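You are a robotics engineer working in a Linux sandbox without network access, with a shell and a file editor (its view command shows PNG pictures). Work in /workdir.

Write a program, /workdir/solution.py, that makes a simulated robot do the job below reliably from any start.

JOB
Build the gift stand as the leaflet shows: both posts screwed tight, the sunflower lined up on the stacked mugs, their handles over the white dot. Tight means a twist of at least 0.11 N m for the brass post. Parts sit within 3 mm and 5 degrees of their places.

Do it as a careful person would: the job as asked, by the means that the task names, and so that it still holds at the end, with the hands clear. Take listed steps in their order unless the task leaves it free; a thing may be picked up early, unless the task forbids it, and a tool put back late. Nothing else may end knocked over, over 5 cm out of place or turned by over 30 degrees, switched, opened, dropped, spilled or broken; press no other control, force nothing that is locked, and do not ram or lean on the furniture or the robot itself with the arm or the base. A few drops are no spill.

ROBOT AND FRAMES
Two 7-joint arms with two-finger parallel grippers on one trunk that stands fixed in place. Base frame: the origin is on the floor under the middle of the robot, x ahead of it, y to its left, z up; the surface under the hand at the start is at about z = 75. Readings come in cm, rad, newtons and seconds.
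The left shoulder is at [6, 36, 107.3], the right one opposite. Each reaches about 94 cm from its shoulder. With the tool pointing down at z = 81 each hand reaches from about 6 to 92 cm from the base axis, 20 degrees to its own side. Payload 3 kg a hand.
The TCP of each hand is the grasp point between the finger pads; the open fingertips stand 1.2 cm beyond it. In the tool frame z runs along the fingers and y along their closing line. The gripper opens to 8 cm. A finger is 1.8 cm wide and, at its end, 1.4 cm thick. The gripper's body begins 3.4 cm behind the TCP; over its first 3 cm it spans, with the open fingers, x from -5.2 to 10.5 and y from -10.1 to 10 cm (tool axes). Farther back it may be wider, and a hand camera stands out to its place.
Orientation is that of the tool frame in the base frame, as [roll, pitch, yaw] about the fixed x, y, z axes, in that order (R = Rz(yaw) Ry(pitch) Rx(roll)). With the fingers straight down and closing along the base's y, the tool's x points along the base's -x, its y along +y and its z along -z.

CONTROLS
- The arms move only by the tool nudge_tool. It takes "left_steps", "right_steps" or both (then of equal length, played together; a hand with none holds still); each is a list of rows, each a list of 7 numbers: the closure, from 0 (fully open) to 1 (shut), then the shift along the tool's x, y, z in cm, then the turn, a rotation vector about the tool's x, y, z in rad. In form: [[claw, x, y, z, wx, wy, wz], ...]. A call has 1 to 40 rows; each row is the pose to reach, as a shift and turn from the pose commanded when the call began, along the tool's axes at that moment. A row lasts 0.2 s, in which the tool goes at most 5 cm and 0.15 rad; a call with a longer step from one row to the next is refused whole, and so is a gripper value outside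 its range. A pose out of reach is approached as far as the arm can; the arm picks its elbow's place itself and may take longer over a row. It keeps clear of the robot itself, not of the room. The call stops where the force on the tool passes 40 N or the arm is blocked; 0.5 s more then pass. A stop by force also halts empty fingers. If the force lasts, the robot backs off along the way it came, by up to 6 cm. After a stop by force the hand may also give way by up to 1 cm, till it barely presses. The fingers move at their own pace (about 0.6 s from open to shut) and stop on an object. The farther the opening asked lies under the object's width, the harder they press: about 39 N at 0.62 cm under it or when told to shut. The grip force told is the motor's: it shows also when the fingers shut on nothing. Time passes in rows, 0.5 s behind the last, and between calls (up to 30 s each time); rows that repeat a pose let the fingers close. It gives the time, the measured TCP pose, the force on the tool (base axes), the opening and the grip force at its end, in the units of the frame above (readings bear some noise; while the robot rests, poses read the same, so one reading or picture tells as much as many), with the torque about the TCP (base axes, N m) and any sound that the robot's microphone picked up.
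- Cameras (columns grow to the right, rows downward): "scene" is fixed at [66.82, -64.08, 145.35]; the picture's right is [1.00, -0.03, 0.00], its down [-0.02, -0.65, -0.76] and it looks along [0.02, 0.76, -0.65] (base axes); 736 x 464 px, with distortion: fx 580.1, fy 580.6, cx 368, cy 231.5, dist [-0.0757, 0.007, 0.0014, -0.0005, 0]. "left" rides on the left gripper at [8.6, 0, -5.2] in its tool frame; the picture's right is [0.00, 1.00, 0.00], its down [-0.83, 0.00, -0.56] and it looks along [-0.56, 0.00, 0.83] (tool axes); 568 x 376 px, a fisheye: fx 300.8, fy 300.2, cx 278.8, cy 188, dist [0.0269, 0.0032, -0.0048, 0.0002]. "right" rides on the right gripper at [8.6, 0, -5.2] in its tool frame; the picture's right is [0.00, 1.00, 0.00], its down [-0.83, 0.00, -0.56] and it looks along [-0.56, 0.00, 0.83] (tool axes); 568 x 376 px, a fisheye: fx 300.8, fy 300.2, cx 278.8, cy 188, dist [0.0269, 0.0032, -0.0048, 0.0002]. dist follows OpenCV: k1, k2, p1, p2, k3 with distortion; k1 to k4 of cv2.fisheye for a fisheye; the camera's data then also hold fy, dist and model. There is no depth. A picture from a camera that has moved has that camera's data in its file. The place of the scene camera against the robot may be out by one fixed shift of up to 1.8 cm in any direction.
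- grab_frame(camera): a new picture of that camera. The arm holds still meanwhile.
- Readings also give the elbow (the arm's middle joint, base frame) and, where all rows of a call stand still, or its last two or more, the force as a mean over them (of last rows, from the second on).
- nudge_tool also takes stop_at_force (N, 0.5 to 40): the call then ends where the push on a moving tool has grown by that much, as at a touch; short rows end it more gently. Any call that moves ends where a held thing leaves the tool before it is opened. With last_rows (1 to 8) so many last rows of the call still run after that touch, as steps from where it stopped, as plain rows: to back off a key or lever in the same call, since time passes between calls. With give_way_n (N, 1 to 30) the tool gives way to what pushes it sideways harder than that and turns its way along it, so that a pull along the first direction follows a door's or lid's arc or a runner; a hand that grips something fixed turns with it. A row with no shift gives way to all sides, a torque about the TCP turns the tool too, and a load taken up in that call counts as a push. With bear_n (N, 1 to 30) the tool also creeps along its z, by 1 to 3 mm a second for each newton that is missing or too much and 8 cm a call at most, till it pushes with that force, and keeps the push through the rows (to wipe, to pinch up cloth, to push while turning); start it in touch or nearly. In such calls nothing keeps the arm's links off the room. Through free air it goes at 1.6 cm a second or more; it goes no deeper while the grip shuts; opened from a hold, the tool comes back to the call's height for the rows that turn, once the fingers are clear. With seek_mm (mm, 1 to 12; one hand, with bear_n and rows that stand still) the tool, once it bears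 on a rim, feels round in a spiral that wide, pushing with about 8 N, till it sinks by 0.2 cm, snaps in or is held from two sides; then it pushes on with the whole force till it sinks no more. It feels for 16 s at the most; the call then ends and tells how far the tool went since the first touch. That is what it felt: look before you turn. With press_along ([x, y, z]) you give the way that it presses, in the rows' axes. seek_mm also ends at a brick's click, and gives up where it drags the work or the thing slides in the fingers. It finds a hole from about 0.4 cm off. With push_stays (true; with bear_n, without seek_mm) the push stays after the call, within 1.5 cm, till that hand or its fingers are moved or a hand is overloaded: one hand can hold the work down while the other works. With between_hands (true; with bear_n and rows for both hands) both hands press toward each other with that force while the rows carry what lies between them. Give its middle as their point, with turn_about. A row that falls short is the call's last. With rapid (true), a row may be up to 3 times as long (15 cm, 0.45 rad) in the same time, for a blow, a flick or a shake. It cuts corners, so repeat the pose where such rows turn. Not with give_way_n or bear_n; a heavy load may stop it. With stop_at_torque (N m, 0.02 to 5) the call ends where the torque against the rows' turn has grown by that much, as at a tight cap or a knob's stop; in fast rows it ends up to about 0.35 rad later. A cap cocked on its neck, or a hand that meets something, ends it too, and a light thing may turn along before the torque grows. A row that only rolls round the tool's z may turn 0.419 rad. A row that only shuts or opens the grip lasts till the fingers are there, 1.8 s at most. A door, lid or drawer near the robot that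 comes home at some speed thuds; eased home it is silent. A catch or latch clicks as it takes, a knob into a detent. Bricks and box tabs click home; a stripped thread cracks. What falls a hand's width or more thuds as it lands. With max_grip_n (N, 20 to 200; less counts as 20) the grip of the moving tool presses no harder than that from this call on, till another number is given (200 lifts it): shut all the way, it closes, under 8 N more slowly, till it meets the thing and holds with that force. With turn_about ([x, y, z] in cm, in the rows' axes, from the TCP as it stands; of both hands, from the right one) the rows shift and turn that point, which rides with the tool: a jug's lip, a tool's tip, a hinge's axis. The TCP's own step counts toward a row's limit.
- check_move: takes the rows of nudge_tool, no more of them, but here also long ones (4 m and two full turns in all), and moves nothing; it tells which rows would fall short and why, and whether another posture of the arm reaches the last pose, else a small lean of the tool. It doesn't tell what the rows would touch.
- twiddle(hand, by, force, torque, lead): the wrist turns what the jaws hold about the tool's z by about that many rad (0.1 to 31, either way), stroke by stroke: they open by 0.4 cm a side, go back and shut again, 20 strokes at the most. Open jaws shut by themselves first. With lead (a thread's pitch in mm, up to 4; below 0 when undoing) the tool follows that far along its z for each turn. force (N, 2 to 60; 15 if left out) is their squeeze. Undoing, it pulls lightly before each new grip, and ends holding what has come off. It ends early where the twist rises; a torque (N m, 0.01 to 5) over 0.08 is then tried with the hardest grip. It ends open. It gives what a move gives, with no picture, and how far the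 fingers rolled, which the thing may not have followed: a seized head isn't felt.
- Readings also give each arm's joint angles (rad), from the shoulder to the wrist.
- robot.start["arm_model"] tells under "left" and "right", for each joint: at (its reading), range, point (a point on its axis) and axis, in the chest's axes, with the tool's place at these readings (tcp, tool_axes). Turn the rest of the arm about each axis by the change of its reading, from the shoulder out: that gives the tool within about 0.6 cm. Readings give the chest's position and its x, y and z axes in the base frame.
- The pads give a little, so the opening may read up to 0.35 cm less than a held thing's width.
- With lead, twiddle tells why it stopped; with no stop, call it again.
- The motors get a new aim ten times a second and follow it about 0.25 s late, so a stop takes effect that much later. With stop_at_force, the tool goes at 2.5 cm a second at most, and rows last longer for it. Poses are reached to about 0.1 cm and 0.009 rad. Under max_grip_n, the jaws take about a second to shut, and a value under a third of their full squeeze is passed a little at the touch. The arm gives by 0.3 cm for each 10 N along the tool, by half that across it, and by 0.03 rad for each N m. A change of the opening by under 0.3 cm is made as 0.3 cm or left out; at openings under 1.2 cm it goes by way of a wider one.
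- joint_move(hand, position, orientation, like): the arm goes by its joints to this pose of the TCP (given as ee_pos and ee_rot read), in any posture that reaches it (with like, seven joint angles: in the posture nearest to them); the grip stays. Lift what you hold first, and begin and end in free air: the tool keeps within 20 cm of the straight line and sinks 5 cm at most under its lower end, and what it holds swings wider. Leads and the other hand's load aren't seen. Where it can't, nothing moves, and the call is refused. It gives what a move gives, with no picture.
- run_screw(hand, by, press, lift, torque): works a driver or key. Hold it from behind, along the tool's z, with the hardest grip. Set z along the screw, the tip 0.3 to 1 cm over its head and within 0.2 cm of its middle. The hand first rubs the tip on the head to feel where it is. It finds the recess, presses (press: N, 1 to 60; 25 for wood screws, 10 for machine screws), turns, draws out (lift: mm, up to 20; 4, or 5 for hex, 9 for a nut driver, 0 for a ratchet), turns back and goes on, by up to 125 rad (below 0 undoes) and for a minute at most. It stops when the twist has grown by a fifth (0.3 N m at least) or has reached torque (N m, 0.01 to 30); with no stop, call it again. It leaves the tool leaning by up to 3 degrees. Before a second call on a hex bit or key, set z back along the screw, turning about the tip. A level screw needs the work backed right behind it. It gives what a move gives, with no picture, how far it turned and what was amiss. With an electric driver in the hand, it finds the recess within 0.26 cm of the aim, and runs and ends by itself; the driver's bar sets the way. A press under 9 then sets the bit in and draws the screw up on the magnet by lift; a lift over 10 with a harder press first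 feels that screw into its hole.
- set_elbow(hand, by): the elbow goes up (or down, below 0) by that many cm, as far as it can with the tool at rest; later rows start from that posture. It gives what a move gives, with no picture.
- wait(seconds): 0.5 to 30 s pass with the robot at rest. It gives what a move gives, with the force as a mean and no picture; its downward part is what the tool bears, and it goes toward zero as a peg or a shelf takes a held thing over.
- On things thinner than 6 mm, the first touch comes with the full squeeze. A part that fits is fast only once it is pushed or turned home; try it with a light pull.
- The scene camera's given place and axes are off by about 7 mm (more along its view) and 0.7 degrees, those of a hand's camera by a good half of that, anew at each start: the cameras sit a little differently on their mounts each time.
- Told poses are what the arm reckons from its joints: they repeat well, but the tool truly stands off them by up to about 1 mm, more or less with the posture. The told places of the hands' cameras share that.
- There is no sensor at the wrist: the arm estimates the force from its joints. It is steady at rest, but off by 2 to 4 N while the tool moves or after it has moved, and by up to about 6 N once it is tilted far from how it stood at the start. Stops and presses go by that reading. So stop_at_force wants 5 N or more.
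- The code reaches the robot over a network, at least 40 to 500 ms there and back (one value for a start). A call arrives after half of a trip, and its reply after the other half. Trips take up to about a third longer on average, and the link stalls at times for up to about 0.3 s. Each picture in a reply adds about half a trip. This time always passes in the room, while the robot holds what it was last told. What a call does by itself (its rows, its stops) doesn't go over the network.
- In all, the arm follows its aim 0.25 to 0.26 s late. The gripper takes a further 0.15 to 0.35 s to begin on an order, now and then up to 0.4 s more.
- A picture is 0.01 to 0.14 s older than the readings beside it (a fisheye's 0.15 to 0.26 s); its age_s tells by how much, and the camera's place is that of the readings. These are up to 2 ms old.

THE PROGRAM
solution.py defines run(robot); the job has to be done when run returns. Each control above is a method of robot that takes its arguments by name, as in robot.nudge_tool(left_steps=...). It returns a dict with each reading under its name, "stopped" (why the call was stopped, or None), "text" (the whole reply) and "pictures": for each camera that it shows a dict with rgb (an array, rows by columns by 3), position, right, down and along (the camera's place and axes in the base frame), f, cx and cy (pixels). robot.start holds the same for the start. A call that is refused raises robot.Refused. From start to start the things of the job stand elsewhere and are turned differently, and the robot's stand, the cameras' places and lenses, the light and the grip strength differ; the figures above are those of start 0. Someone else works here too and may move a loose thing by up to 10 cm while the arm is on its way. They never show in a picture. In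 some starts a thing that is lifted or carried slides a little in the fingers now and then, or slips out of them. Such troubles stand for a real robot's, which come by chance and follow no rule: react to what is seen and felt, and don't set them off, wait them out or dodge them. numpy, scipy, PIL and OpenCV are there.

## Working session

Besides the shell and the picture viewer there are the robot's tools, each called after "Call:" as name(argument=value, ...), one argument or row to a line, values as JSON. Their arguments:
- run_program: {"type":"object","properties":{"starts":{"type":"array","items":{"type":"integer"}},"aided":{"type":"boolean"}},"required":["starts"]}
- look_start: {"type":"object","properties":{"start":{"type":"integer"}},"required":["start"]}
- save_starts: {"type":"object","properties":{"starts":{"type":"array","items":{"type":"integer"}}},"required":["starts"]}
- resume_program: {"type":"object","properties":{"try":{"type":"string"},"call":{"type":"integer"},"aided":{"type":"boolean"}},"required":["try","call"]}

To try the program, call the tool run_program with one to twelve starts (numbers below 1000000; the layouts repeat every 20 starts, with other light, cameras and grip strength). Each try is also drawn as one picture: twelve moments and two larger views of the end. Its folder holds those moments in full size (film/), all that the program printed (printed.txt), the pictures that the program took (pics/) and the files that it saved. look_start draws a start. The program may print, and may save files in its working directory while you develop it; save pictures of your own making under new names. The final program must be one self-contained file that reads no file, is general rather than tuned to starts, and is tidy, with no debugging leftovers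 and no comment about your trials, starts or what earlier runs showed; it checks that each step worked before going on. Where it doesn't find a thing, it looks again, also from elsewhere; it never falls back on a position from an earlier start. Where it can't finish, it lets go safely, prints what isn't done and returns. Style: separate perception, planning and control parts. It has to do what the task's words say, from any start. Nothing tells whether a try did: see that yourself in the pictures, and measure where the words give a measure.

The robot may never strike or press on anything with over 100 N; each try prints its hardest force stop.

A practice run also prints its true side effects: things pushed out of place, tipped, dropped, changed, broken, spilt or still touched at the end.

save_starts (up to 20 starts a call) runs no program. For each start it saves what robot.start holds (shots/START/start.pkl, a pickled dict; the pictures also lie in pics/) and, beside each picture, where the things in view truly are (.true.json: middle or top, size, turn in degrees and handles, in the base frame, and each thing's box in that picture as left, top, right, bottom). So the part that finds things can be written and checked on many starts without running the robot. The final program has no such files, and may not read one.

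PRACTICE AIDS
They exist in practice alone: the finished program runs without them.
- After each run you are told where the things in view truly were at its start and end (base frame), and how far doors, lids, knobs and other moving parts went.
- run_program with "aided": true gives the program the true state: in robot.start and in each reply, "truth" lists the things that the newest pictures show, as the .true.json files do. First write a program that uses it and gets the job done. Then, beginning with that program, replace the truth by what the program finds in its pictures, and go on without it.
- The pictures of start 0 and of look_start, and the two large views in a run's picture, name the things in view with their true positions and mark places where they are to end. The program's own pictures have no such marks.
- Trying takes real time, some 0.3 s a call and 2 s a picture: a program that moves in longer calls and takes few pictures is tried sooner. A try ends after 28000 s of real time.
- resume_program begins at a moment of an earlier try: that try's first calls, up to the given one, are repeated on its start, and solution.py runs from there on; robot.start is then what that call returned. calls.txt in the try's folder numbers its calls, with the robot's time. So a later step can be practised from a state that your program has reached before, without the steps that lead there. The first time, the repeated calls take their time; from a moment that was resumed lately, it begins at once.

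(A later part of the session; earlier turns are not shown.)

```bash
cd /workdir && cat dev/hooks.py dev/lg.sh; cat src/c_kit.py src/c_robot.py
```

```text
# ---- dev hooks
import pickle, time, base64, traceback, zlib
np.set_printoptions(precision=2, suppress=True, linewidth=200)
def tw(f): return np.r_[f[:3, 3], rotvec_of(f) / DEG].round(2)
SHAPES = {k: v for k, v in list(globals().items()) if isinstance(v, Shape)}
def sname(sh): return next((k for k, v in SHAPES.items() if v is sh), None) or [(s.low, s.high, s.round) for s in sh.solids]
def unname(n): return SHAPES[n] if isinstance(n, str) else Shape([Solid(*s) for s in n])
class Spy:
    def __init__(s, robot): s.robot, s.n, s.t, s.truth, s.log = robot, CALL0, 0, None, open('log.txt', 'w')
    def __getattr__(s, k):
        f = getattr(s.robot, k)
        if k in ('start', 'Refused'): return f
        def call(**kw):
            s.n += 1
            r = f(**kw); s.text = [l for l in r.get('text', '').split('\n') if not l.startswith(('left_', 'right_', 'chest', 'time')) or 'angles' in l]; s.t = r.get('time_s', s.t); s.truth = r.get('truth') or s.truth
            side = next((x for x in ('left', 'right') if x + '_steps' in kw), None)
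            if k == 'check_move':
                if 'fall short' in r['text']: say('check:', r['text'][:300].replace('\n', ' '))
            elif side:
                rows = kw[side + '_steps']
                say('   ', side[0], len(rows), 'c%.2f' % rows[-1][0], {a: b for a, b in kw.items() if 'steps' not in a} or '', r[side + '_ee_pos'], 'F', r[side + '_force'], 'T', r[side + '_wrist_torque'], 'w', r[side + '_grip_width'], (r['stopped'] or '').replace('the force on the tool changed by as much as was asked; the commanded pose now lies on the row\'s line, as far along as the tool got', 'force'), *[l for l in r['text'].split('\n') if 'sound' in l or 'hear' in l])
            return r
        return call
def say(*a):
    print('#%d %.0fs' % (SPY.n, SPY.t), *a, file=SPY.log, flush=True)
def state(job):
    return dict(things={n: (sname(t.shape), t.frame) for n, t in job.things.items()}, mount=job.mount.frame, riding=[n for n, t in job.things.items() if isinstance(t.carrier, Thing)],
                rest={k: v for k, v in vars(job).items() if k not in ('robot', 'mount', 'hands', 'things', 'tried', 'loose_post')}, loose=job.loose_post and job.loose_post.name,
                hands={a.side: dict(mount=h.mount.frame, aim=h.aim, tool=h.frame, width=h.width, opening=h.opening, load=h.load and (h.load.name, h.load.local)) for a, h in job.hands.items()})
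def restore(job, S):
    job.things.update({n: Thing(n, unname(s), f) for n, (s, f) in S['things'].items()}); job.mount.frame = S['mount']; vars(job).update(S['rest'])
    for a, h in job.hands.items():
        d = S['hands'][a.side]; h.mount.frame, h.aim, h.opening = d['mount'], d['aim'], d['opening']
    for n in S.get('riding', []): job.things[n].ride(job.things['base'])
    job.placed = {n: next(q for _, qs in STEPS for q in qs if np.allclose(p, q)) for n, p in job.placed.items()}; job.loose_post = job.things.get(S.get('loose'))
def truth_of(t):
    key = t.name.split()[0] + (' st' if 'mug' in t.name else '')
    c = [x for x in SPY.truth or [] if key.replace('bar', 'bamboo bar').replace('post', 'brass post') in x['name']]
    if not c: return ''
    x = min(c, key=lambda x: np.linalg.norm(np.array(x['centre']) - t.centre))
    return 'TRUE %s yaw %s tilt %s z %s' % (x['centre'], x['yaw'], x.get('tilt'), x.get('foot_top_z'))
def hook(owner, name, before=None, after=None):
    f = owner[name] if isinstance(owner, dict) else getattr(owner, name)
    def g(*a, **k):
        x = before(*a, **k) if before else None
        r = f(*a, **k)
        if after: after(r, x, *a, **k)
        return r
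    owner.__setitem__(name, g) if isinstance(owner, dict) else setattr(owner, name, g)
def desc(a):
    R = a.tool[:3, :3]; f = R[:, 2]; up = R[:, 0] @ (unit(f * [1, 1, 0]) if np.hypot(*f[:2]) > .05 else X) > 0
    return '%s az%.0f p%.0f%s w%.1f s%.1f' % (a.arm.side[0], np.arctan2(*(f if np.hypot(*f[:2]) > .05 else R[:, 0])[1::-1]) / DEG, np.arccos(min(1, -f[2])) / DEG, 'U' if up else 'D', a.grasp.width, a.score)
def save_view(v, _, job, hand=None):
    pickle.dump(dict(pic=v.picture, cam=hand.arm.side if hand else 'scene', state=state(job), truth=SPY.truth), open('v%04d.pkl' % SPY.n, 'wb'))
def checkpoint(job, step):
    pickle.dump(state(job), open('s%04d.pkl' % SPY.n, 'wb')); say('STEP', STEPS[step][0][0], 'cpu %.0f' % time.process_time())
    if STOP_AT and STOP_AT in STEPS[step][0][0]: raise SystemError('dev stop')
hook(Job, 'look', None, save_view)
hook(Job, 'work_on', checkpoint)
hook(Job, 'approach', lambda j, p, a: say('approach', p.name, desc(a)))
hook(Job, 'put', lambda j, h, a, *r: say('put', h.load.name, desc(a), tw(a.frame), 'w', h.width))
hook(Job, 'draw_out', lambda j, b: say('draw_out'))
hook(Hand, 'lower', None, lambda r, _, h, g, s: say('lower', r, 'dz %.2f' % (h.frame[2, 3] - g[2, 3]), 'F', h.force))
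hook(globals(), 'track_released', None, lambda r, _, v, p, e: say('released', p.name, '%.2f' % r, 'off', np.r_[p.centre - p.at(e).centre, tw(inverse(e) @ p.frame)[3:]].round(2), truth_of(p)))
hook(globals(), 'find_kit', lambda v, t: set(t), lambda r, had, v, t: had != {'base'} and say('found', [(n, tw(t[n].frame)) for n in t if n not in had]))
hook(globals(), 'track_resting', lambda v, p, *a: p.frame, lambda r, f, v, p, *a: say('resting', p.name, '%.2f' % r, tw(p.frame), 'moved', tw(inverse(f) @ p.frame), truth_of(p)))
hook(globals(), 'track_held', lambda v, p: p.frame, lambda r, f, v, p: say('held', p.name, '%.2f' % r, tw(p.frame), 'moved', tw(inverse(f) @ p.frame), truth_of(p)))
hook(globals(), 'track_stand', None, lambda r, _, v, b: say('stand %.2f' % r, tw(b.frame), truth_of(b)))
hook(Hand, 'play', None, lambda r, _, h, p, *a, **k: r or h.stopped or say('SHORT', np.round(gap(p[-1], h.frame), 2), SPY.text))
TW = []
hook(Hand, 'stroke', None, lambda r, _, h, *a: TW.append('%.1f,%.1f,%.2f' % tuple(r)))
hook(Hand, 'tighten', lambda *a: TW.clear(), lambda r, _, h, p, g: say('tighten', r, len(p), 'drift', (h.aim[:3, 3] - min(p, key=lambda t: gap(t, h.aim)[1])[:3, 3]), *TW))
hook(Mishap, '__init__', lambda e, m, **k: (say('MISHAP', m), print('#%d' % SPY.n, 'MISHAP', m)))
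_survey, _run = Job.survey, run
def survey(job):
    if STATE: return restore(job, pickle.loads(zlib.decompress(base64.b64decode(STATE))))
    _survey(job)
    for n, t in job.things.items(): say(n, tw(t.frame))
    say('mounts', tw(job.mount.frame), *[tw(h.mount.frame) for h in job.hands.values()])
Job.survey = survey
def run(robot):
    global SPY
    SPY = Spy(robot)
    try: _run(SPY)
    except Exception as e: print(repr(e) if isinstance(e, (Mishap, SystemError)) else traceback.format_exc()[-700:])
    print('calls', SPY.n, 'time', SPY.t, 'cpu %.0f' % time.process_time())
#!/bin/bash
# lg.sh run : log without plain moves
cat /workdir/runs/$1*/log.txt | grep -v 's     [lr] ' | cut -c1-${2:-210}


# ======================================================================================
# The kit: the shapes of its parts, each standing on z = 0 of its own frame
# ======================================================================================

STUDS = [(3.6, 5.0), (3.6, -5.0)]
RECESS = (-1.4, 0.0)
SLOTS = [(-1.6, y) for y in (7.6, -7.6, 10.6, -10.6)]
BASE_HEIGHT, RECESS_DEPTH, SLOT_DEPTH, MUG_PITCH = 2.0, 0.5, 1.2, 4.5
BASE = Shape(
    [block(11.6, 26, -BASE_HEIGHT, 0), *(rod(0.55, 0, 1.2, stud) for stud in STUDS)],
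    rectangle((0, 0, 0), 5.8 * X, 13 * Y, 0.8),
    circle((-1.4, -4.3, 0.04), 1.2, 24, contrast=LIGHTER),
    *(rectangle((*slot, 0), 3.56 * X, 0.3 * Y, contrast=-LIGHTER) for slot in SLOTS))

POST = Shape(
    [rod(1.55, 0, 3), rod(0.92, 3, 16.3), rod(2.1, 16.3, 19.1), rod(0.66, 19.1, 20.6)],
    flanks(1.55, 0, 2.9, 0.2, contrast=-MORE_BLUE),
    flanks(0.92, 3.3, 15.9, 0.6, contrast=-MORE_BLUE),
    flanks(2.1, 16.5, 19.1, 0.25, contrast=-MORE_BLUE),
    flanks(0.66, 19.1, 20.2, 0.25, contrast=-MORE_BLUE),
    circle((0, 0, 0), 1.55, 16, contrast=-MORE_BLUE),
    circle((0, 0, 19.1), 2.1, 20))

HANDLE = Shape(
    [rod(5.5, 0, 5), block(1.8, 0.6, 1.1, 4.5, (3.6, 0))],
    tube(oval((2.75, 0, 2.83), 1.52 * X, 1.4 * Z, 14, 1.25, radius=0.3)))
MUG = Shape(
    HANDLE.solids,
    tube(circle((0, 0, 5), 5.09, 36, radius=0.22, contrast=LIGHTER)),
    HANDLE.outline,
    flanks(5.5, 0.6, 4.5),
    *(line((2.66, y, 0.6), (2.66, y, 4.5), unit([-0.2, y, 0]), face=unit([2.66, y, 0])) for y in (0.72, -0.72)))

COASTER = Shape(
    [block(7, 0.5, 0, 7)],
    *(oval(3.5 * Z + 0.25 * face, 1.25 * X, 1.25 * Z, 24, contrast=-LIGHTER, face=face) for face in (Y, -Y)),
    *(line(3.5 * Z + out - run + depth * face, 3.5 * Z + out + run + depth * face, outward, **look)
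      for face in (Y, -Y) for out, run in sides_of(3.5 * X, 3.5 * Z) for depth, outward, look in (
          (0.15, face, dict(contrast=-MORE_BLUE, face=unit(out))), (0.25, unit(out), dict(face=-unit(out))))))

SPOON = Shape(
    [rod(0.5, 0, 7.3), rod(1.25, 7.3, 7.7), block(1.7, 0.3, 7.7, 9.6), block(1.1, 0.2, 9.6, 10.4)],
    flanks(0.53, 0.2, 7.2),
    circle((0, 0, 7.55), 0.87, 20, radius=0.18, contrast=MORE_BLUE),
    oval((0, 0, 8.9), 1.5 * Z, 0.86 * X, 24, 2.6, radius=0.1))

PIN_HOLES, SPOON_HOLES = (5.0, -5.0), (8.0, -8.0, 10.7, -10.7)
BAR = Shape(
    [block(2.4, 24.4, 0, 1.2)],
    box_edges(block(2.4, 24.4, 0, 1.2), contrast=LIGHTER),
    *(circle((0, y, 1.2), 0.75, 12, contrast=-LIGHTER) for y in PIN_HOLES + SPOON_HOLES))


def boxes(*solids):
    return Shape(solids, *(box_edges(solid) for solid in solids))


BAR_REST = boxes(block(5, 1, 0, 1.2, (0, 6)), block(5, 1, 0, 1.2, (0, -6)), block(1, 11, 0, 0.4, (2, 0)))
POST_RACK = boxes(block(11.6, 5, 0, 4))
SPOON_RACK = boxes(block(13, 3, 0, 4.5))
COASTER_RACK = boxes(block(9, 13.2, 0, 1.6))
LEAFLET = Shape([block(0.4, 42, 0, 29.7, (0.2, 0))], rectangle(14.85 * Z, 21 * Y, 14.85 * Z, 1.5, contrast=LIGHTER))
LEAFLET_LEAN = 25 * DEG

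# Each rack with the name and the shape of what it holds, and the places of those parts in it.
RACKS = {
    "post rack": (POST_RACK, "post", POST, [(x, 0, 0.4) for x in (-3.4, 3.4)]),
    "spoon rack": (SPOON_RACK, "spoon", SPOON, [(x, 0, 0.4) for x in (-4.95, -1.65, 1.65, 4.95)]),
    "coaster rack": (COASTER_RACK, "coaster", COASTER, [(0, y, 0.4) for y in (-4.95, -1.65, 1.65, 4.95)])}
MUG_HUES = {"green mug": 122, "teal mug": 178, "blue mug": 217, "orange mug": 23}

# The leaflet's steps: parts that are alike, and their places in the base's frame.
STEPS = [
    (["post 1", "post 2"], [pose((*stud, 0)) for stud in STUDS]),
    *(([name], [upright((*RECESS, level * MUG_PITCH - RECESS_DEPTH), -np.pi / 2)])
      for level, name in enumerate(MUG_HUES)),
    ([f"coaster {n}" for n in (1, 2, 3, 4)], [pose((*slot, -SLOT_DEPTH)) for slot in SLOTS]),
    (["bar"], [pose((3.6, 0, 19.1))]),
    ([f"spoon {n}" for n in (1, 2, 3, 4)], [pose((3.6, y, 13.0)) for y in SPOON_HOLES])]


# ======================================================================================
# The robot's shape
# ======================================================================================

FULL_OPENING, FINGER_TIP = 8.0, 1.2
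CAMERA = pose((8.64, 0, -5.22), rot(-Y * 34.2 * DEG) @ rot(Z * np.pi / 2))
FINGER = [(1.45, -0.5, FINGER_TIP), (1.75, -1.1, -0.5), (2.1, -1.8, -1.1), (2.5, -3.5, -1.8)]
HAND_BODY = [Solid((-1.7, -10.2, -5), (1.7, 10.2, -3.4)), Solid((-2.5, -10.2, -7.5), (2.5, 10.2, -5)),
             Solid((-3.1, -10.3, -12.6), (3.1, 10.3, -7.5)), Solid((-5.3, -1.7, -9.4), (-2, 1.7, -4.7)),
             Solid((7.4, -1.3, -8.4), (11, 1.3, -5)), Solid((3, -0.6, -10), (8, 0.6, -7)), rod(9, -25, -12.6)]

# The edges of the open fingers' pads, as the hand's own camera sees them.
PADS = Shape(
    [block(0.1, 0.1, -20, -19)],
    *(edge for side in (4.9, -4.9) for edge in (
        line((0.875, side, -0.5), (0.875, side, 0.91), side * Y, 0.17, contrast=-LIGHTER),
        line((0.875, side, -0.5), (-0.875, side, -0.5), side * Y, 0.2, contrast=-LIGHTER),
        line((0.875, 0.84 * side, 0.91), (0.875, side, 0.91), X + Z, 0.15),
        line((-1.04, 0.84 * side, -0.5), (-1.04, side, -0.5), -X - Z, 0.2))))


@lru_cache
def hand_shape(opening):
    return Shape([Solid((-0.9, side * opening / 2, back), (0.9, side * (opening / 2 + thickness), front))
                  for side in (1, -1) for thickness, back, front in FINGER] + HAND_BODY)
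```

Call:
run_program(
  starts=[0,1,2,5,7,10],
  aided=true,
)

```text
start 0: the program ran to its end; ended at 1381 s after 653 calls; force stops 0; side effects: none; picture: runs/027_start0/film.png
truly, at the start (base frame, cm): green stacking mug middle [78.1, 27.3, 77.5], turned 169.0 degrees; teal stacking mug middle [65.2, 9.7, 77.5], turned -80.0 degrees; blue stacking mug middle [89.7, 26.5, 77.5], turned 25.0 degrees; orange stacking mug middle [67.3, 23.1, 77.5], turned -113.0 degrees; bamboo bar middle [71.5, 3.5, 76.8], turned -90.0 degrees; sunflower coaster middle [63.2, 0.9, 78.9], turned 90.0 degrees; mocha spoon middle [64.9, -17.0, 80.6], turned -90.0 degrees; sunflower coaster middle [63.2, -2.4, 78.9], turned 90.0 degrees; mocha spoon middle [68.2, -17.0, 80.6], turned -90.0 degrees; sunflower coaster middle [63.2, -5.7, 78.9], turned 90.0 degrees; mocha spoon middle [71.5, -17.0, 80.6], turned -90.0 degrees; sunflower coaster middle [63.2, -8.9, 78.9], turned -90.0 degrees; mocha spoon middle [74.8, -17.0, 80.6], turned -90.0 degrees; brass post middle [81.8, -17.0, 85.7], turned -90.0 degrees; brass post middle [88.6, -17.0, 85.7], turned -90.0 degrees; cream tape roll middle [64.2, -30.7, 75.9], turned -90.0 degrees
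truly, at the end (base frame, cm): green stacking mug middle [80.8, 2.8, 79.0], turned -92.0 degrees; teal stacking mug middle [80.8, 2.8, 83.5], turned -90.0 degrees; blue stacking mug middle [80.8, 2.7, 88.0], turned -91.0 degrees; orange stacking mug middle [80.8, 2.8, 92.5], turned -91.0 degrees; bamboo bar middle [85.8, 3.5, 96.6], turned -90.0 degrees; sunflower coaster middle [80.5, -7.2, 79.3], turned 89.0 degrees; mocha spoon middle [85.8, -4.4, 95.2], turned -104.0 degrees; sunflower coaster middle [80.7, 14.2, 79.3], turned 176.0 degrees; mocha spoon middle [85.9, 14.1, 95.2], turned -90.0 degrees; sunflower coaster middle [80.7, 11.3, 79.3], turned -91.0 degrees; mocha spoon middle [85.8, 11.4, 95.2], turned -86.0 degrees; sunflower coaster middle [80.5, -4.1, 79.3], turned 176.0 degrees; mocha spoon middle [85.6, -7.2, 95.2], turned -90.0 degrees; brass post middle [85.9, 8.5, 87.3], turned -151.0 degrees; brass post middle [85.7, -1.5, 87.3], turned -59.0 degrees; tape spool middle [61.7, -41.0, 77.1], turned -90.0 degrees
#488 MISHAP the coaster 3 sits off its place
The gift stand is built.
calls 653 time 1380.9 cpu 462

start 1: the program ran to its end; ended at 1085 s after 484 calls; force stops 1, the hardest at 40 N; side effects: none; picture: runs/027_start1/film.png
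truly, at the start (base frame, cm): green stacking mug middle [78.0, 28.1, 77.5], turned -113.0 degrees; teal stacking mug middle [61.9, 15.1, 77.5], turned 140.0 degrees; blue stacking mug middle [89.4, 30.3, 77.5], turned 110.0 degrees; orange stacking mug middle [67.1, 27.1, 77.5], turned 91.0 degrees; bamboo bar middle [75.2, -7.4, 75.6], turned 179.0 degrees; sunflower coaster middle [63.2, 5.9, 78.9], turned 90.0 degrees; mocha spoon middle [64.9, -12.0, 80.6], turned -90.0 degrees; sunflower coaster middle [63.2, 2.6, 78.9], turned 90.0 degrees; mocha spoon middle [68.2, -12.0, 80.6], turned -90.0 degrees; sunflower coaster middle [63.2, -0.7, 78.9], turned 90.0 degrees; mocha spoon middle [71.5, -12.0, 80.6], turned -90.0 degrees; sunflower coaster middle [63.2, -4.0, 78.9], turned 90.0 degrees; mocha spoon middle [74.8, -12.0, 80.6], turned -90.0 degrees; brass post middle [81.8, -12.0, 85.7], turned -90.0 degrees; brass post middle [88.6, -12.0, 85.7], turned -90.0 degrees; cream tape roll middle [64.2, -25.7, 75.9], turned -90.0 degrees
truly, at the end (base frame, cm): green stacking mug middle [80.6, 7.6, 79.0], turned -90.0 degrees; teal stacking mug middle [80.6, 7.7, 83.5], turned -91.0 degrees; blue stacking mug middle [80.7, 7.6, 88.0], turned -89.0 degrees; orange stacking mug middle [80.7, 7.7, 92.5], turned -90.0 degrees; bamboo bar middle [75.2, -7.4, 75.6], turned 179.0 degrees; sunflower coaster middle [80.2, 0.9, 79.9], turned 0.0 degrees; mocha spoon middle [64.9, -12.0, 80.6], turned -90.0 degrees; sunflower coaster middle [80.5, -2.1, 79.3], turned -23.0 degrees; mocha spoon middle [68.2, -12.0, 80.6], turned -90.0 degrees; sunflower coaster middle [63.2, -0.7, 78.9], turned 90.0 degrees; mocha spoon middle [71.5, -12.0, 80.6], turned -90.0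 degrees; sunflower coaster middle [62.7, -6.3, 76.7], turned 92.0 degrees; mocha spoon middle [74.8, -12.0, 80.6], turned -90.0 degrees; brass post middle [85.6, 13.6, 87.3], turned -30.0 degrees; brass post middle [85.6, 3.6, 87.3], turned -48.0 degrees; tape spool middle [61.7, -43.0, 77.1], turned -90.0 degrees
#477 MISHAP the left arm was stopped on its way
#479 MISHAP the left arm was stopped on its way
Stopped: the left arm was stopped on its way.
Not done: coaster 1, coaster 2, bar, spoon 1, spoon 2, spoon 3, spoon 4.
calls 484 time 1084.9 cpu 452

start 2: the program ran to its end; ended at 1854 s after 961 calls; force stops 0; side effects: none; picture: runs/027_start2/film.png
truly, at the start (base frame, cm): green stacking mug middle [75.4, 25.5, 77.5], turned -100.0 degrees; teal stacking mug middle [65.2, 9.0, 77.5], turned -95.0 degrees; blue stacking mug middle [90.5, 22.8, 77.5], turned 82.0 degrees; orange stacking mug middle [62.8, 21.1, 77.5], turned -32.0 degrees; bamboo bar middle [71.5, 3.5, 76.8], turned -90.0 degrees; sunflower coaster middle [63.2, 0.9, 78.9], turned 90.0 degrees; mocha spoon middle [64.9, -17.0, 80.6], turned -90.0 degrees; sunflower coaster middle [63.2, -2.4, 78.9], turned 90.0 degrees; mocha spoon middle [68.2, -17.0, 80.6], turned -90.0 degrees; sunflower coaster middle [63.2, -5.7, 78.9], turned 90.0 degrees; mocha spoon middle [71.5, -17.0, 80.6], turned -90.0 degrees; sunflower coaster middle [63.2, -8.9, 78.9], turned -90.0 degrees; mocha spoon middle [74.8, -17.0, 80.6], turned -90.0 degrees; brass post middle [81.8, -17.0, 85.7], turned -90.0 degrees; brass post middle [88.6, -17.0, 85.7], turned -90.0 degrees; tape spool middle [61.7, -55.0, 77.1], turned -90.0 degrees
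truly, at the end (base frame, cm): green stacking mug middle [80.8, 2.7, 79.0], turned -91.0 degrees; teal stacking mug middle [80.8, 2.7, 83.5], turned -90.0 degrees; blue stacking mug middle [80.8, 2.8, 88.0], turned -89.0 degrees; orange stacking mug middle [80.7, 2.7, 92.5], turned -91.0 degrees; bamboo bar middle [85.5, 3.6, 97.5], turned -94.0 degrees; sunflower coaster middle [80.5, -7.0, 79.3], turned 177.0 degrees; mocha spoon middle [85.2, -4.5, 97.2], turned -96.0 degrees; sunflower coaster middle [80.6, 14.1, 79.3], turned 176.0 degrees; mocha spoon middle [68.2, -17.0, 80.6], turned -90.0 degrees; sunflower coaster middle [80.6, 11.2, 79.3], turned 177.0 degrees; mocha spoon middle [71.5, -17.0, 80.6], turned -90.0 degrees; sunflower coaster middle [80.4, -4.0, 79.3], turned 177.0 degrees; mocha spoon middle [69.4, -13.7, 75.6], turned 72.0 degrees; brass post middle [85.8, 8.5, 87.3], turned -146.0 degrees; brass post middle [85.7, -1.5, 87.3], turned -61.0 degrees; tape spool middle [61.7, -41.0, 77.1], turned -90.0 degrees
#387 MISHAP the orange mug sits off its place
#395 MISHAP the fingers met something on their way to the orange mug
#399 MISHAP the orange mug lies otherwise than planned
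#403 MISHAP the orange mug lies otherwise than planned
#411 MISHAP the orange mug lies otherwise than planned
#496 MISHAP the coaster 3 sits off its place
#611 MISHAP the spoon 4 did not stay where it was put
#657 MISHAP the spoon 4 was not found
#706 MISHAP the spoon 4 was not found
#751 MISHAP the spoon 4 was not found
#803 MISHAP the spoon 4 was not found
#851 MISHAP the spoon 4 was not found
#895 MISHAP the spoon 4 was not found
#909 MISHAP the spoon 4 is not where it was
#959 MISHAP the spoon 4 was not found
Stopped: the spoon 4 was not found.
Not done: spoon 2, spoon 3, spoon 4.
calls 961 time 1853.5 cpu 540

start 5: the program ran to its end; ended at 1378 s after 641 calls; force stops 0; side effects: none; picture: runs/027_start5/film.png
truly, at the start (base frame, cm): green stacking mug middle [74.7, 22.0, 77.5], turned -155.0 degrees; teal stacking mug middle [59.9, 8.4, 77.5], turned 14.0 degrees; blue stacking mug middle [90.9, 24.3, 77.5], turned 165.0 degrees; orange stacking mug middle [63.2, 19.2, 77.5], turned -67.0 degrees; bamboo bar middle [71.5, 3.5, 76.8], turned -90.0 degrees; sunflower coaster middle [63.2, 0.9, 78.9], turned 90.0 degrees; mocha spoon middle [64.9, -17.0, 80.6], turned -90.0 degrees; sunflower coaster middle [63.2, -2.4, 78.9], turned 90.0 degrees; mocha spoon middle [68.2, -17.0, 80.6], turned -90.0 degrees; sunflower coaster middle [63.2, -5.7, 78.9], turned 90.0 degrees; mocha spoon middle [71.5, -17.0, 80.6], turned -90.0 degrees; sunflower coaster middle [63.2, -8.9, 78.9], turned -90.0 degrees; mocha spoon middle [74.8, -17.0, 80.6], turned -90.0 degrees; brass post middle [81.8, -17.0, 85.7], turned -90.0 degrees; brass post middle [88.6, -17.0, 85.7], turned -90.0 degrees; cream tape roll middle [64.2, -30.7, 75.9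], turned -90.0 degrees
truly, at the end (base frame, cm): green stacking mug middle [80.7, 2.7, 79.0], turned -90.0 degrees; teal stacking mug middle [80.7, 2.7, 83.5], turned -90.0 degrees; blue stacking mug middle [80.7, 2.7, 88.0], turned -91.0 degrees; orange stacking mug middle [80.7, 2.8, 92.5], turned -90.0 degrees; bamboo bar middle [85.7, 3.5, 96.6], turned -90.0 degrees; sunflower coaster middle [80.5, -7.1, 79.3], turned 178.0 degrees; mocha spoon middle [85.8, -7.1, 95.2], turned -54.0 degrees; sunflower coaster middle [80.5, 14.2, 79.3], turned 178.0 degrees; mocha spoon middle [85.7, 14.3, 95.2], turned -88.0 degrees; sunflower coaster middle [80.4, 11.2, 79.3], turned 178.0 degrees; mocha spoon middle [85.6, -4.5, 95.2], turned -82.0 degrees; sunflower coaster middle [80.5, -4.0, 79.3], turned 178.0 degrees; mocha spoon middle [85.6, 11.5, 95.2], turned -89.0 degrees; brass post middle [85.7, 8.6, 87.3], turned -145.0 degrees; brass post middle [85.7, -1.4, 87.3], turned -62.0 degrees; tape spool middle [61.7, -41.0, 77.1], turned -90.0 degrees
#468 MISHAP the coaster 3 sits off its place
The gift stand is built.
calls 641 time 1378.4 cpu 464

start 7: the program ran to its end; ended at 1184 s after 490 calls; force stops 0; side effects: none; picture: runs/027_start7/film.png
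truly, at the start (base frame, cm): green stacking mug middle [82.2, 33.3, 77.5], turned 89.0 degrees; teal stacking mug middle [62.9, 22.2, 77.5], turned -122.0 degrees; blue stacking mug middle [91.7, 33.7, 77.5], turned 157.0 degrees; orange stacking mug middle [67.2, 33.5, 77.5], turned -161.0 degrees; bamboo bar middle [71.5, 15.5, 76.8], turned -91.0 degrees; sunflower coaster middle [63.2, 10.9, 78.9], turned 90.0 degrees; mocha spoon middle [64.9, -7.0, 80.6], turned -90.0 degrees; sunflower coaster middle [63.2, 7.6, 78.9], turned 90.0 degrees; mocha spoon middle [68.2, -7.0, 80.6], turned -90.0 degrees; sunflower coaster middle [63.2, 4.3, 78.9], turned 90.0 degrees; mocha spoon middle [71.5, -7.0, 80.6], turned -90.0 degrees; sunflower coaster middle [63.2, 1.0, 78.9], turned 90.0 degrees; mocha spoon middle [74.8, -7.0, 80.6], turned -90.0 degrees; brass post middle [81.8, -7.0, 85.7], turned -90.0 degrees; brass post middle [88.6, -7.0, 85.7], turned -90.0 degrees; cream tape roll middle [64.2, -20.7, 75.9], turned -90.0 degrees
truly, at the end (base frame, cm): green stacking mug middle [81.3, 12.8, 79.0], turned -97.0 degrees; teal stacking mug middle [81.4, 12.7, 83.5], turned -89.0 degrees; blue stacking mug middle [81.5, 12.8, 88.0], turned -88.0 degrees; orange stacking mug middle [81.5, 12.8, 92.5], turned -80.0 degrees; bamboo bar middle [71.5, 15.5, 76.8], turned -91.0 degrees; sunflower coaster middle [63.2, 10.9, 78.9], turned 90.0 degrees; mocha spoon middle [64.9, -7.0, 80.6], turned -90.0 degrees; sunflower coaster middle [63.2, 7.6, 78.9], turned 90.0 degrees; mocha spoon middle [68.2, -7.0, 80.6], turned -90.0 degrees; sunflower coaster middle [63.2, 4.3, 78.9], turned 90.0 degrees; mocha spoon middle [71.5, -7.0, 80.6], turned -90.0 degrees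; sunflower coaster middle [63.2, 1.0, 78.9], turned 90.0 degrees; mocha spoon middle [74.8, -7.0, 80.6], turned -90.0 degrees; brass post middle [86.2, 18.7, 87.3], turned -57.0 degrees; brass post middle [86.5, 8.7, 87.3], turned -59.0 degrees; tape spool middle [61.7, -38.0, 77.1], turned -90.0 degrees
#219 MISHAP the post 2 sits off its place
#355 MISHAP the green mug sits off its place
#467 MISHAP the orange mug sits off its place
#488 MISHAP no grasp brings the coaster 1 to its place
#488 MISHAP no grasp brings the coaster 1 to its place
#488 MISHAP no grasp brings the coaster 1 to its place
#488 MISHAP no grasp brings the coaster 1 to its place
#488 MISHAP no grasp brings the coaster 1 to its place
#488 MISHAP no grasp brings the coaster 1 to its place
#488 MISHAP no grasp brings the coaster 1 to its place
#488 MISHAP no grasp brings the coaster 1 to its place
#488 MISHAP no grasp brings the coaster 1 to its place
Stopped: no grasp brings the coaster 1 to its place.
Not done: coaster 1, coaster 2, coaster 3, coaster 4, bar, spoon 1, spoon 2, spoon 3, spoon 4.
calls 490 time 1184.2 cpu 443

start 10: the program ran to its end; ended at 1940 s after 938 calls; force stops 0; side effects: none; picture: runs/027_start10/film.png
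truly, at the start (base frame, cm): green stacking mug middle [75.9, 23.9, 77.5], turned -55.0 degrees; teal stacking mug middle [61.5, 6.6, 77.5], turned 164.0 degrees; blue stacking mug middle [90.2, 22.3, 77.5], turned -108.0 degrees; orange stacking mug middle [65.7, 17.0, 77.5], turned -9.0 degrees; bamboo bar middle [77.5, -22.8, 75.6], turned -171.0 degrees; sunflower coaster middle [63.2, 0.9, 78.9], turned 90.0 degrees; mocha spoon middle [64.9, -17.0, 80.6], turned -90.0 degrees; sunflower coaster middle [63.2, -2.4, 78.9], turned 90.0 degrees; mocha spoon middle [68.2, -17.0, 80.6], turned -90.0 degrees; sunflower coaster middle [63.2, -5.7, 78.9], turned 90.0 degrees; mocha spoon middle [71.5, -17.0, 80.6], turned -90.0 degrees; sunflower coaster middle [63.2, -9.0, 78.9], turned 90.0 degrees; mocha spoon middle [74.8, -17.0, 80.6], turned -90.0 degrees; brass post middle [81.8, -17.0, 85.7], turned -90.0 degrees; brass post middle [88.6, -17.0, 85.7], turned -90.0 degrees; tape spool middle [61.7, -55.0, 77.1], turned -90.0 degrees
truly, at the end (base frame, cm): green stacking mug middle [80.8, 2.6, 79.0], turned -91.0 degrees; teal stacking mug middle [80.7, 2.7, 83.5], turned -92.0 degrees; blue stacking mug middle [80.8, 2.7, 88.0], turned -91.0 degrees; orange stacking mug middle [80.8, 2.7, 92.5], turned -91.0 degrees; bamboo bar middle [85.8, 3.5, 96.6], turned -90.0 degrees; sunflower coaster middle [80.4, -7.1, 79.3], turned 176.0 degrees; mocha spoon middle [62.1, -12.1, 75.6], turned 63.0 degrees; sunflower coaster middle [80.6, 14.1, 79.3], turned 176.0 degrees; mocha spoon middle [68.2, -17.0, 80.6], turned -90.0 degrees; sunflower coaster middle [80.6, 11.4, 79.3], turned -91.0 degrees; mocha spoon middle [85.7, -4.4, 95.2], turned -91.0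 degrees; sunflower coaster middle [80.5, -4.1, 79.3], turned 176.0 degrees; mocha spoon middle [74.8, -17.0, 80.6], turned -90.0 degrees; brass post middle [85.8, 8.5, 87.3], turned -151.0 degrees; brass post middle [85.7, -1.5, 87.3], turned -60.0 degrees; tape spool middle [61.7, -41.0, 77.1], turned -90.0 degrees
#439 MISHAP the coaster 3 sits off its place
#580 MISHAP the spoon 1 did not stay where it was put
#626 MISHAP the spoon 1 was not found
#640 MISHAP the spoon 1 is not where it was
#685 MISHAP the spoon 1 was not found
#732 MISHAP the spoon 1 was not found
#785 MISHAP the spoon 1 was not found
#832 MISHAP the spoon 1 was not found
#885 MISHAP the spoon 1 was not found
#936 MISHAP the spoon 1 was not found
Stopped: the spoon 1 was not found.
Not done: spoon 1, spoon 2, spoon 4.
calls 938 time 1939.5 cpu 489
```

```bash
cd /workdir && dev/lg.sh 027_start0 230 | grep -v "stand 0\.[5-9]\|stand 1" | awk 'NR>28' | head -150
```

```text
#66 153s released post 1 0.82 off [-0.06  0.01  0.    0.15 -0.27 -0.14] TRUE [85.5, 8.5, 87.7] yaw -150.0 tilt 0 z [77.4, 98.0]
#66 153s STEP post 1 cpu 290
#66 153s approach post 1 l az30 p25D w2.1 s2.3
#154 366s tighten True 13 drift [0.03 0.01 0.  ] 0.5,-2.7,-0.10 -0.5,0.0,-0.03 0.1,0.7,-0.03 -0.2,0.5,0.02 0.9,0.1,-0.03 0.2,0.8,-0.02 0.6,-0.7,-0.02 0.3,-0.4,-0.05 -0.4,1.5,-0.03 0.7,0.6,-0.01 0.1,-0.1,-0.03 0.2,-1.3,-0.06 1.6,-0
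#159 371s STEP post 1 cpu 293
#159 371s approach post 2 r az-15 p30U w2.1 s2.2
#166 383s resting post 2 0.69 [ 88.68 -17.35  75.41  -1.13  -0.39 -16.58] moved [ 0.13 -0.42  0.   -1.23 -0.2  -0.89] TRUE [88.6, -17.0, 85.7] yaw -90.0 tilt 0 z [75.4, 96.0]
#170 392s put post 2 r az14 p30U w2.1 s2.2 [85.79 -1.6  77.06  0.    0.   14.31] w 2.14
#175 398s held post 2 0.82 [85.59 -1.47 79.3   0.29  0.43 14.12] moved [-0.19  0.07  0.    0.16  0.41  0.03] TRUE [85.7, -1.6, 89.6] yaw -59.0 tilt 1 z [79.2, 99.9]
#177 405s lower True dz 0.42 F [-1.1, 0.4, 1.8]
#182 411s released post 2 0.74 off [-0.01 -0.01  0.02 -0.06  0.01  0.6 ] TRUE [85.8, -1.5, 87.7] yaw -59.0 tilt 0 z [77.4, 98.0]
#182 411s STEP post 1 cpu 297
#182 411s approach post 2 r az59 p35D w2.1 s2.3
#300 660s tighten True 9 drift [-0.14 -0.07  0.  ] -1.2,-3.6,0.09 0.0,1.1,0.02 1.5,2.2,-0.09 -0.3,-0.6,-0.02 -0.1,-0.4,-0.02 -2.7,0.6,-0.03 -0.3,-0.6,-0.03 0.1,-1.2,-0.01 -0.5,-0.5,-0.01 -1.4,1.6,0.05 0.7,-0.8,-0.08 0.3,-0.4,-0.02
#305 666s STEP green mug cpu 300
#305 666s approach green mug l az-61 p42U w5.5 s1.9
#313 685s resting green mug 0.97 [ 78.89  27.15  75.01   0.     0.   169.13] moved [-0.07  0.03  0.01  0.    0.    0.25] TRUE [78.1, 27.3, 77.5] yaw 169.0 tilt 0 z [75.0, 80.0]
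#317 694s put green mug l az39 p42U w5.5 s2.0 [ 80.85   3.58  76.5   -0.    -0.   -90.75] w 5.36
#324 709s held green mug 0.87 [ 80.92   3.69  78.03  -0.18   0.06 -90.24] moved [-0.   -0.02  0.03 -0.02 -0.06  0.28] TRUE [80.9, 2.9, 80.5] yaw -91.0 tilt 0 z [78.0, 83.0]
#326 717s lower True dz 0.06 F [0.0, -1.0, 1.6]
#331 723s released green mug 0.98 off [ 0.06  0.03  0.01 -0.16 -0.01 -1.17] TRUE [80.9, 2.7, 79.0] yaw -92.0 tilt 0 z [76.5, 81.5]
#331 723s STEP teal mug cpu 314
#331 723s approach teal mug r az-20 p60U w5.5 s1.9
#339 749s resting teal mug 0.84 [ 65.06  10.61  75.01   0.     0.   -80.54] moved [-0.07 -0.01 -0.    0.    0.   -0.13] TRUE [65.2, 9.7, 77.5] yaw -80.0 tilt 0 z [75.0, 80.0]
#343 758s put teal mug r az-31 p60U w5.5 s1.8 [ 80.75   3.49  81.04  -0.    -0.   -90.68] w 5.43
#348 763s held teal mug 0.87 [ 80.76   3.58  82.56  -0.09  -0.24 -90.58] moved [ 0.02  0.   -0.05 -0.18 -0.23 -0.03] TRUE [80.8, 2.7, 85.1] yaw -90.0 tilt 0 z [82.6, 87.6]
#350 772s lower True dz -0.01 F [-2.4, -1.3, 3.8]
#355 777s released teal mug 0.93 off [ 0.01  0.08 -0.03  0.62 -0.33 -0.2 ] TRUE [80.8, 2.8, 83.5] yaw -90.0 tilt 0 z [81.0, 86.0]
#355 777s STEP blue mug cpu 332
#355 777s approach blue mug l az35 p30U w5.5 s2.4
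#362 806s resting blue mug 0.95 [88.86 26.08 75.    0.    0.   25.63] moved [-0.04 -0.11  0.    0.    0.    0.4 ] TRUE [89.7, 26.5, 77.5] yaw 25.0 tilt 0 z [75.0, 80.0]
#366 815s put blue mug l az-65 p30U w5.5 s2.4 [ 79.79  26.08  74.98   0.     0.   -75.  ] w 5.36
#373 829s held blue mug 0.81 [ 79.83  26.15  76.97   0.23   0.32 -75.55] moved [-0.   -0.02  0.03 -0.37  0.24 -0.17] TRUE [80.1, 25.3, 79.4] yaw -76.0 tilt 0 z [76.9, 82.0]
#375 835s lower True dz 0.06 F [0.3, -1.3, 1.9]
#380 841s released blue mug 0.98 off [ 0.08 -0.    0.02 -0.07  0.12 -0.18] TRUE [80.1, 25.3, 77.5] yaw -75.0 tilt 0 z [75.0, 80.0]
#380 841s STEP blue mug cpu 352
#380 841s approach blue mug l az55 p42U w5.5 s2.4
#387 864s resting blue mug 0.95 [ 79.86  25.99  75.01   0.02   0.15 -75.61] moved [ 0.08 -0.04 -0.    0.    0.   -0.43] TRUE [80.1, 25.3, 77.5] yaw -75.0 tilt 0 z [75.0, 80.0]
#391 873s put blue mug l az39 p42U w5.5 s2.0 [ 80.78   3.63  85.48  -0.    -0.   -90.67] w 5.38
#396 879s held blue mug 0.84 [ 80.76   3.64  87.03  -0.04  -0.02 -90.45] moved [ 0.   -0.01  0.05 -0.07 -0.18  0.13] TRUE [80.8, 2.9, 89.4] yaw -90.0 tilt 0 z [86.9, 92.0]
#398 887s lower True dz 0.14 F [-1.1, -0.9, 0.7]
#403 893s released blue mug 0.98 off [ 0.01  0.02  0.03  0.35  0.02 -0.62] TRUE [80.8, 2.7, 88.0] yaw -91.0 tilt 0 z [85.5, 90.5]
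#403 893s STEP orange mug cpu 368
#403 893s approach orange mug l az17 p42U w5.5 s2.1
#408 908s resting orange mug 0.98 [  67.62   23.81   75.01   -0.     -0.   -112.94] moved [ 0.05  0.04 -0.    0.    0.    0.05] TRUE [67.3, 23.1, 77.5] yaw -113.0 tilt 0 z [75.0, 80.0]
#412 918s put orange mug l az39 p42U w5.5 s2.0 [ 80.75   3.52  89.99  -0.    -0.   -90.76] w 5.38
#417 923s held orange mug 0.89 [ 80.73   3.51  91.49  -0.29  -0.47 -91.08] moved [-0.    0.01  0.04 -0.04 -0.3  -0.23] TRUE [80.8, 2.8, 93.9] yaw -91.0 tilt 0 z [91.4, 96.5]
#419 932s lower True dz 0.14 F [0.4, -0.5, 1.9]
#424 937s released orange mug 0.98 off [ 0.01  0.03  0.04  0.03  0.   -0.69] TRUE [80.8, 2.8, 92.5] yaw -91.0 tilt 0 z [90.0, 95.0]
#424 937s STEP coaster 1 cpu 384
#424 937s approach coaster 1 l az1 p45U w0.5 s1.9
#429 956s resting coaster 1 1.01 [63.26 -8.94 75.44  0.07 -0.2   0.05] moved [-0.    0.01  0.   -0.03 -0.02 -0.41] TRUE [63.2, -8.9, 78.9] yaw -90.0 tilt 90 z [75.4, 82.4]
#433 964s put coaster 1 l az-1 p45U w0.5 s2.2 [80.45 -4.08 75.77  0.    0.   -0.67] w 0.41
#438 970s held coaster 1 0.77 [80.3  -4.03 77.86  0.07  0.26 -0.62] moved [-0.09 -0.02 -0.08 -0.12  0.34  0.11] TRUE [80.3, -4.0, 81.4] yaw 133.0 tilt 90 z [77.9, 84.9]
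#441 982s lower True dz 0.03 F [-0.1, -1.2, 2.7]
#446 988s released coaster 1 0.85 off [ 0.02 -0.03  0.03  0.05  0.17 -0.12] TRUE [80.5, -4.1, 79.3] yaw 89.0 tilt 90 z [75.8, 82.8]
#446 988s STEP coaster 1 cpu 400
#446 988s approach coaster 2 l az-88 p19D w7.0 s2.4
#451 1000s resting coaster 2 0.65 [63.21 -5.76 75.44  1.   -0.37  1.01] moved [-0.08 -0.16  0.    0.28  0.2   0.99] TRUE [63.2, -5.7, 78.9] yaw 90.0 tilt 90 z [75.4, 82.4]
#455 1008s put coaster 2 l az-91 p20D w7.0 s2.4 [80.62 11.12 75.73  0.    0.   -0.7 ] w 6.95
#460 1015s held coaster 2 0.68 [80.48 11.17 77.95 -0.07  0.84 -1.41] moved [-0.1  -0.02  0.07 -0.27  0.81 -0.78] TRUE [80.6, 11.3, 81.4] yaw -139.0 tilt 89 z [77.8, 84.9]
#462 1024s lower True dz 0.05 F [0.5, -0.4, 1.3]
#467 1030s released coaster 2 0.81 off [ 0.03  0.1  -0.   -1.34  0.13 -0.79] TRUE [80.7, 11.3, 79.3] yaw -91.0 tilt 88 z [75.8, 82.8]
#467 1030s STEP coaster 1 cpu 408
#467 1030s approach coaster 3 l az-86 p10D w7.0 s2.5
#472 1039s resting coaster 3 0.65 [63.19 -2.51 75.43  0.16 -0.49  0.7 ] moved [-0.08 -0.18  0.   -0.3   0.1   0.55] TRUE [63.2, -2.4, 78.9] yaw 90.0 tilt 90 z [75.4, 82.4]
#476 1047s put coaster 3 l az-91 p10D w7.0 s2.5 [80.72 14.05 75.87  0.    0.   -0.76] w 6.95
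#481 1054s held coaster 3 0.85 [80.61 14.09 78.1  -0.15  0.41 -0.87] moved [-0.09 -0.03  0.03 -0.31  0.62 -0.29] TRUE [80.7, 14.3, 81.5] yaw 179.0 tilt 90 z [78.0, 85.0]
#483 1062s lower True dz -0.01 F [0.6, -0.6, 0.3]
#488 1068s released coaster 3 0.52 off [-0.03 -0.32 -0.12  0.75  0.35 -0.78] TRUE [80.7, 13.9, 79.3] yaw 89.0 tilt 96 z [75.8, 82.8]
#488 1068s MISHAP the coaster 3 sits off its place
#488 1068s STEP coaster 1 cpu 414
#488 1068s approach coaster 3 l az-93 p19D w7.0 s2.4
#493 1074s resting coaster 3 0.63 [80.63 13.73 75.77  0.25  0.9  -2.33] moved [-0.04 -0.07  0.   -0.51  0.54 -0.84] TRUE [80.7, 13.9, 79.3] yaw 89.0 tilt 96 z [75.8, 82.8]
#497 1082s put coaster 3 l az-91 p20D w7.0 s2.4 [80.72 14.08 75.89  0.    0.   -0.71] w 6.95
#502 1084s held coaster 3 0.75 [80.75 14.4  78.19  4.56 -0.    0.48] moved [0.   0.31 0.14 4.34 0.17 1.1 ] TRUE [80.7, 14.2, 81.6] yaw 86.0 tilt 96 z [78.0, 85.1]
#507 1090s held coaster 3 0.80 [80.72 14.11 78.11  0.37  0.02 -0.17] moved [ 0.    0.01  0.01  0.21 -0.2   0.46] TRUE [80.7, 14.2, 81.5] yaw 75.0 tilt 92 z [77.9, 85.0]
#509 1099s lower True dz 0.06 F [1.2, 0.3, 2.0]
#514 1105s released coaster 3 0.70 off [-0.04 -0.09 -0.03  0.83  0.2  -0.46] TRUE [80.7, 14.1, 79.3] yaw 89.0 tilt 91 z [75.8, 82.8]
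#514 1105s STEP coaster 1 cpu 422
#514 1105s approach coaster 4 r az90 p20D w7.0 s2.4
#521 1118s resting coaster 4 0.80 [63.2   1.03 75.44 -0.4   0.27  0.92] moved [-0.02  0.1   0.   -0.28  0.39  0.83] TRUE [63.2, 0.9, 78.9] yaw 90.0 tilt 90 z [75.4, 82.4]
#525 1126s put coaster 4 r az89 p20D w7.0 s2.4 [80.43 -7.09 75.94  0.    0.   -0.72] w 6.95
#530 1131s held coaster 4 0.83 [80.52 -7.02 78.13  0.24 -0.44 -1.01] moved [ 0.07  0.06  0.03  0.25 -0.35 -0.05] TRUE [80.4, -7.2, 81.6] yaw 39.0 tilt 90 z [78.1, 85.1]
#532 1140s lower True dz -0.01 F [-0.4, 1.4, 1.3]
#537 1145s released coaster 4 0.70 off [ 0.06 -0.11 -0.02  1.65  0.14  0.57] TRUE [80.5, -7.2, 79.3] yaw 89.0 tilt 93 z [75.8, 82.8]
#537 1145s STEP bar cpu 428
#537 1145s approach bar l az-90 p40U w2.4 s2.1
#545 1161s resting bar 0.85 [71.54  3.51 76.22  0.    0.    0.1 ] moved [ 0.01  0.    0.    0.    0.   -0.06] TRUE [71.5, 3.5, 76.8] yaw -90.0 tilt 0 z [76.2, 77.4]
#549 1169s put bar l az-84 p40U w2.4 s1.5 [85.83  3.56 96.13 -0.05 -6.   -0.94] w 2.35
#554 1174s held bar 0.74 [85.76  3.55 98.78 -0.21 -6.21 -1.34] moved [-0.04  0.01  0.12 -0.07 -0.16 -0.26] TRUE [85.7, 3.5, 99.2] yaw -91.0 tilt 6 z [98.5, 99.9]
#556 1184s lower True dz -0.15 F [0.1, -0.6, 5.6]
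#561 1190s released bar 0.81 off [-0.01 -0.02  0.    0.05 -0.31 -0.43] TRUE [85.8, 3.5, 96.6] yaw -91.0 tilt 0 z [96.0, 97.2]
#561 1190s STEP spoon 1 cpu 435
#561 1190s approach spoon 1 r az1 p24D w0.4 s1.7
#568 1204s resting spoon 1 0.68 [ 64.83 -16.78  75.42   1.56   1.51  -1.98] moved [-0.08  0.04 -0.    0.15  0.54  0.13] TRUE [64.9, -17.0, 80.6] yaw -90.0 tilt 2 z [75.4, 85.8]
#572 1213s put spoon 1 r az-1 p25D w0.4 s2.1 [85.78 -4.44 90.1   0.    0.   -0.62] w 0.32
#577 1219s held spoon 1 0.54 [85.65 -4.45 98.48  0.15  0.58 -0.58] moved [-0.12 -0.02  0.09 -0.04  0.41 -0.01] TRUE [85.8, -4.5, 103.6] yaw -91.0 tilt 0 z [98.4, 108.8]
#579 1232s lower True dz -0.02 F [-1.6, -0.1, 3.1]
#584 1237s released spoon 1 0.61 off [ 0.02  0.08  0.1  -0.34  0.89  0.08] TRUE [85.8, -4.4, 95.2] yaw -91.0 tilt 0 z [90.0, 100.4]
#584 1237s STEP spoon 1 cpu 441
#584 1237s approach spoon 4 r az6 p23D w0.4 s1.8
#589 1245s resting spoon 4 0.53 [ 74.83 -16.83  75.41   1.1    1.35   1.59] moved [ 0.13 -0.12  0.01 -0.95 -0.29  0.15] TRUE [74.8, -17.0, 80.6] yaw -90.0 tilt 2 z [75.4, 85.8]
#593 1254s put spoon 4 r az-1 p25D w0.4 s1.4 [85.73 -7.2  90.01  0.    0.   -0.54] w 0.32
#598 1259s stand 0.46 [82.24  3.53 77.04  0.    0.   -0.54] 
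#598 1259s held spoon 4 0.61 [85.6  -7.17 98.33  0.31  0.4  -0.31] moved [-0.13 -0.01  0.02  0.23  0.37 -0.03] TRUE [85.6, -7.2, 103.5] yaw -90.0 tilt 0 z [98.3, 108.7]
#601 1273s lower True dz -0.54 F [-3.2, 0.2, 1.5]
#606 1278s released spoon 4 0.82 off [ 0.18 -0.    0.09  0.03 -0.19  0.15] TRUE [85.8, -7.2, 95.2] yaw -90.0 tilt 0 z [90.0, 100.4]
#606 1278s STEP spoon 1 cpu 447
#606 1278s approach spoon 3 l az8 p23D w0.4 s2.0
#613 1295s resting spoon 3 0.58 [ 71.45 -16.91  75.41   1.13   2.48   4.07] moved [ 0.08 -0.12  0.01 -0.56  0.43  0.59] TRUE [71.5, -17.0, 80.6] yaw -90.0 tilt 2 z [75.4, 85.8]
#617 1304s put spoon 3 l az-1 p25D w0.4 s2.5 [85.89 11.49 89.98  0.    0.   -0.53] w 0.32
#622 1310s held spoon 3 0.76 [85.74 11.49 98.48 -0.3   0.37 -0.42] moved [-0.17 -0.05  0.14 -0.12  0.38 -0.01] TRUE [85.8, 11.6, 103.5] yaw -90.0 tilt 1 z [98.3, 108.8]
#624 1323s lower True dz 0.13 F [1.3, -0.9, 2.8]
#629 1329s released spoon 3 0.81 off [-0.03  0.12  0.07  0.07  0.18  0.3 ] TRUE [85.8, 11.6, 95.2] yaw -90.0 tilt 0 z [90.0, 100.4]
#629 1329s STEP spoon 1 cpu 455
#629 1329s approach spoon 2 l az5 p24D w0.4 s2.3
#634 1338s resting spoon 2 0.69 [ 68.14 -16.87  75.42   1.56   2.16   0.81] moved [-0.03 -0.11  0.   -0.28  0.83 -0.28] TRUE [68.2, -17.0, 80.6] yaw -90.0 tilt 2 z [75.4, 85.8]
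#638 1347s put spoon 2 l az-1 p25D w0.4 s1.3 [85.96 14.13 90.02  0.    0.   -0.51] w 0.32
#643 1354s held spoon 2 0.72 [85.86 14.11 98.44 -0.26  0.11 -0.28] moved [-0.1  -0.06  0.11 -0.35  0.19 -0.  ] TRUE [85.8, 14.2, 103.5] yaw -90.0 tilt 1 z [98.3, 108.7]
#646 1367s lower True dz -0.45 F [0.5, -0.4, 4.4]
#651 1373s stand 0.49 [82.29  3.42 76.97  0.    0.   -0.72] TRUE [82.2, 3.5, 76.6] yaw -91.0 tilt 0 z [75.0, 78.2]
#651 1373s released spoon 2 0.69 off [-0.03 -0.02  0.07 -0.5   0.41  0.14] TRUE [85.9, 14.1, 95.2] yaw -90.0 tilt 0 z [90.0, 100.4]
```

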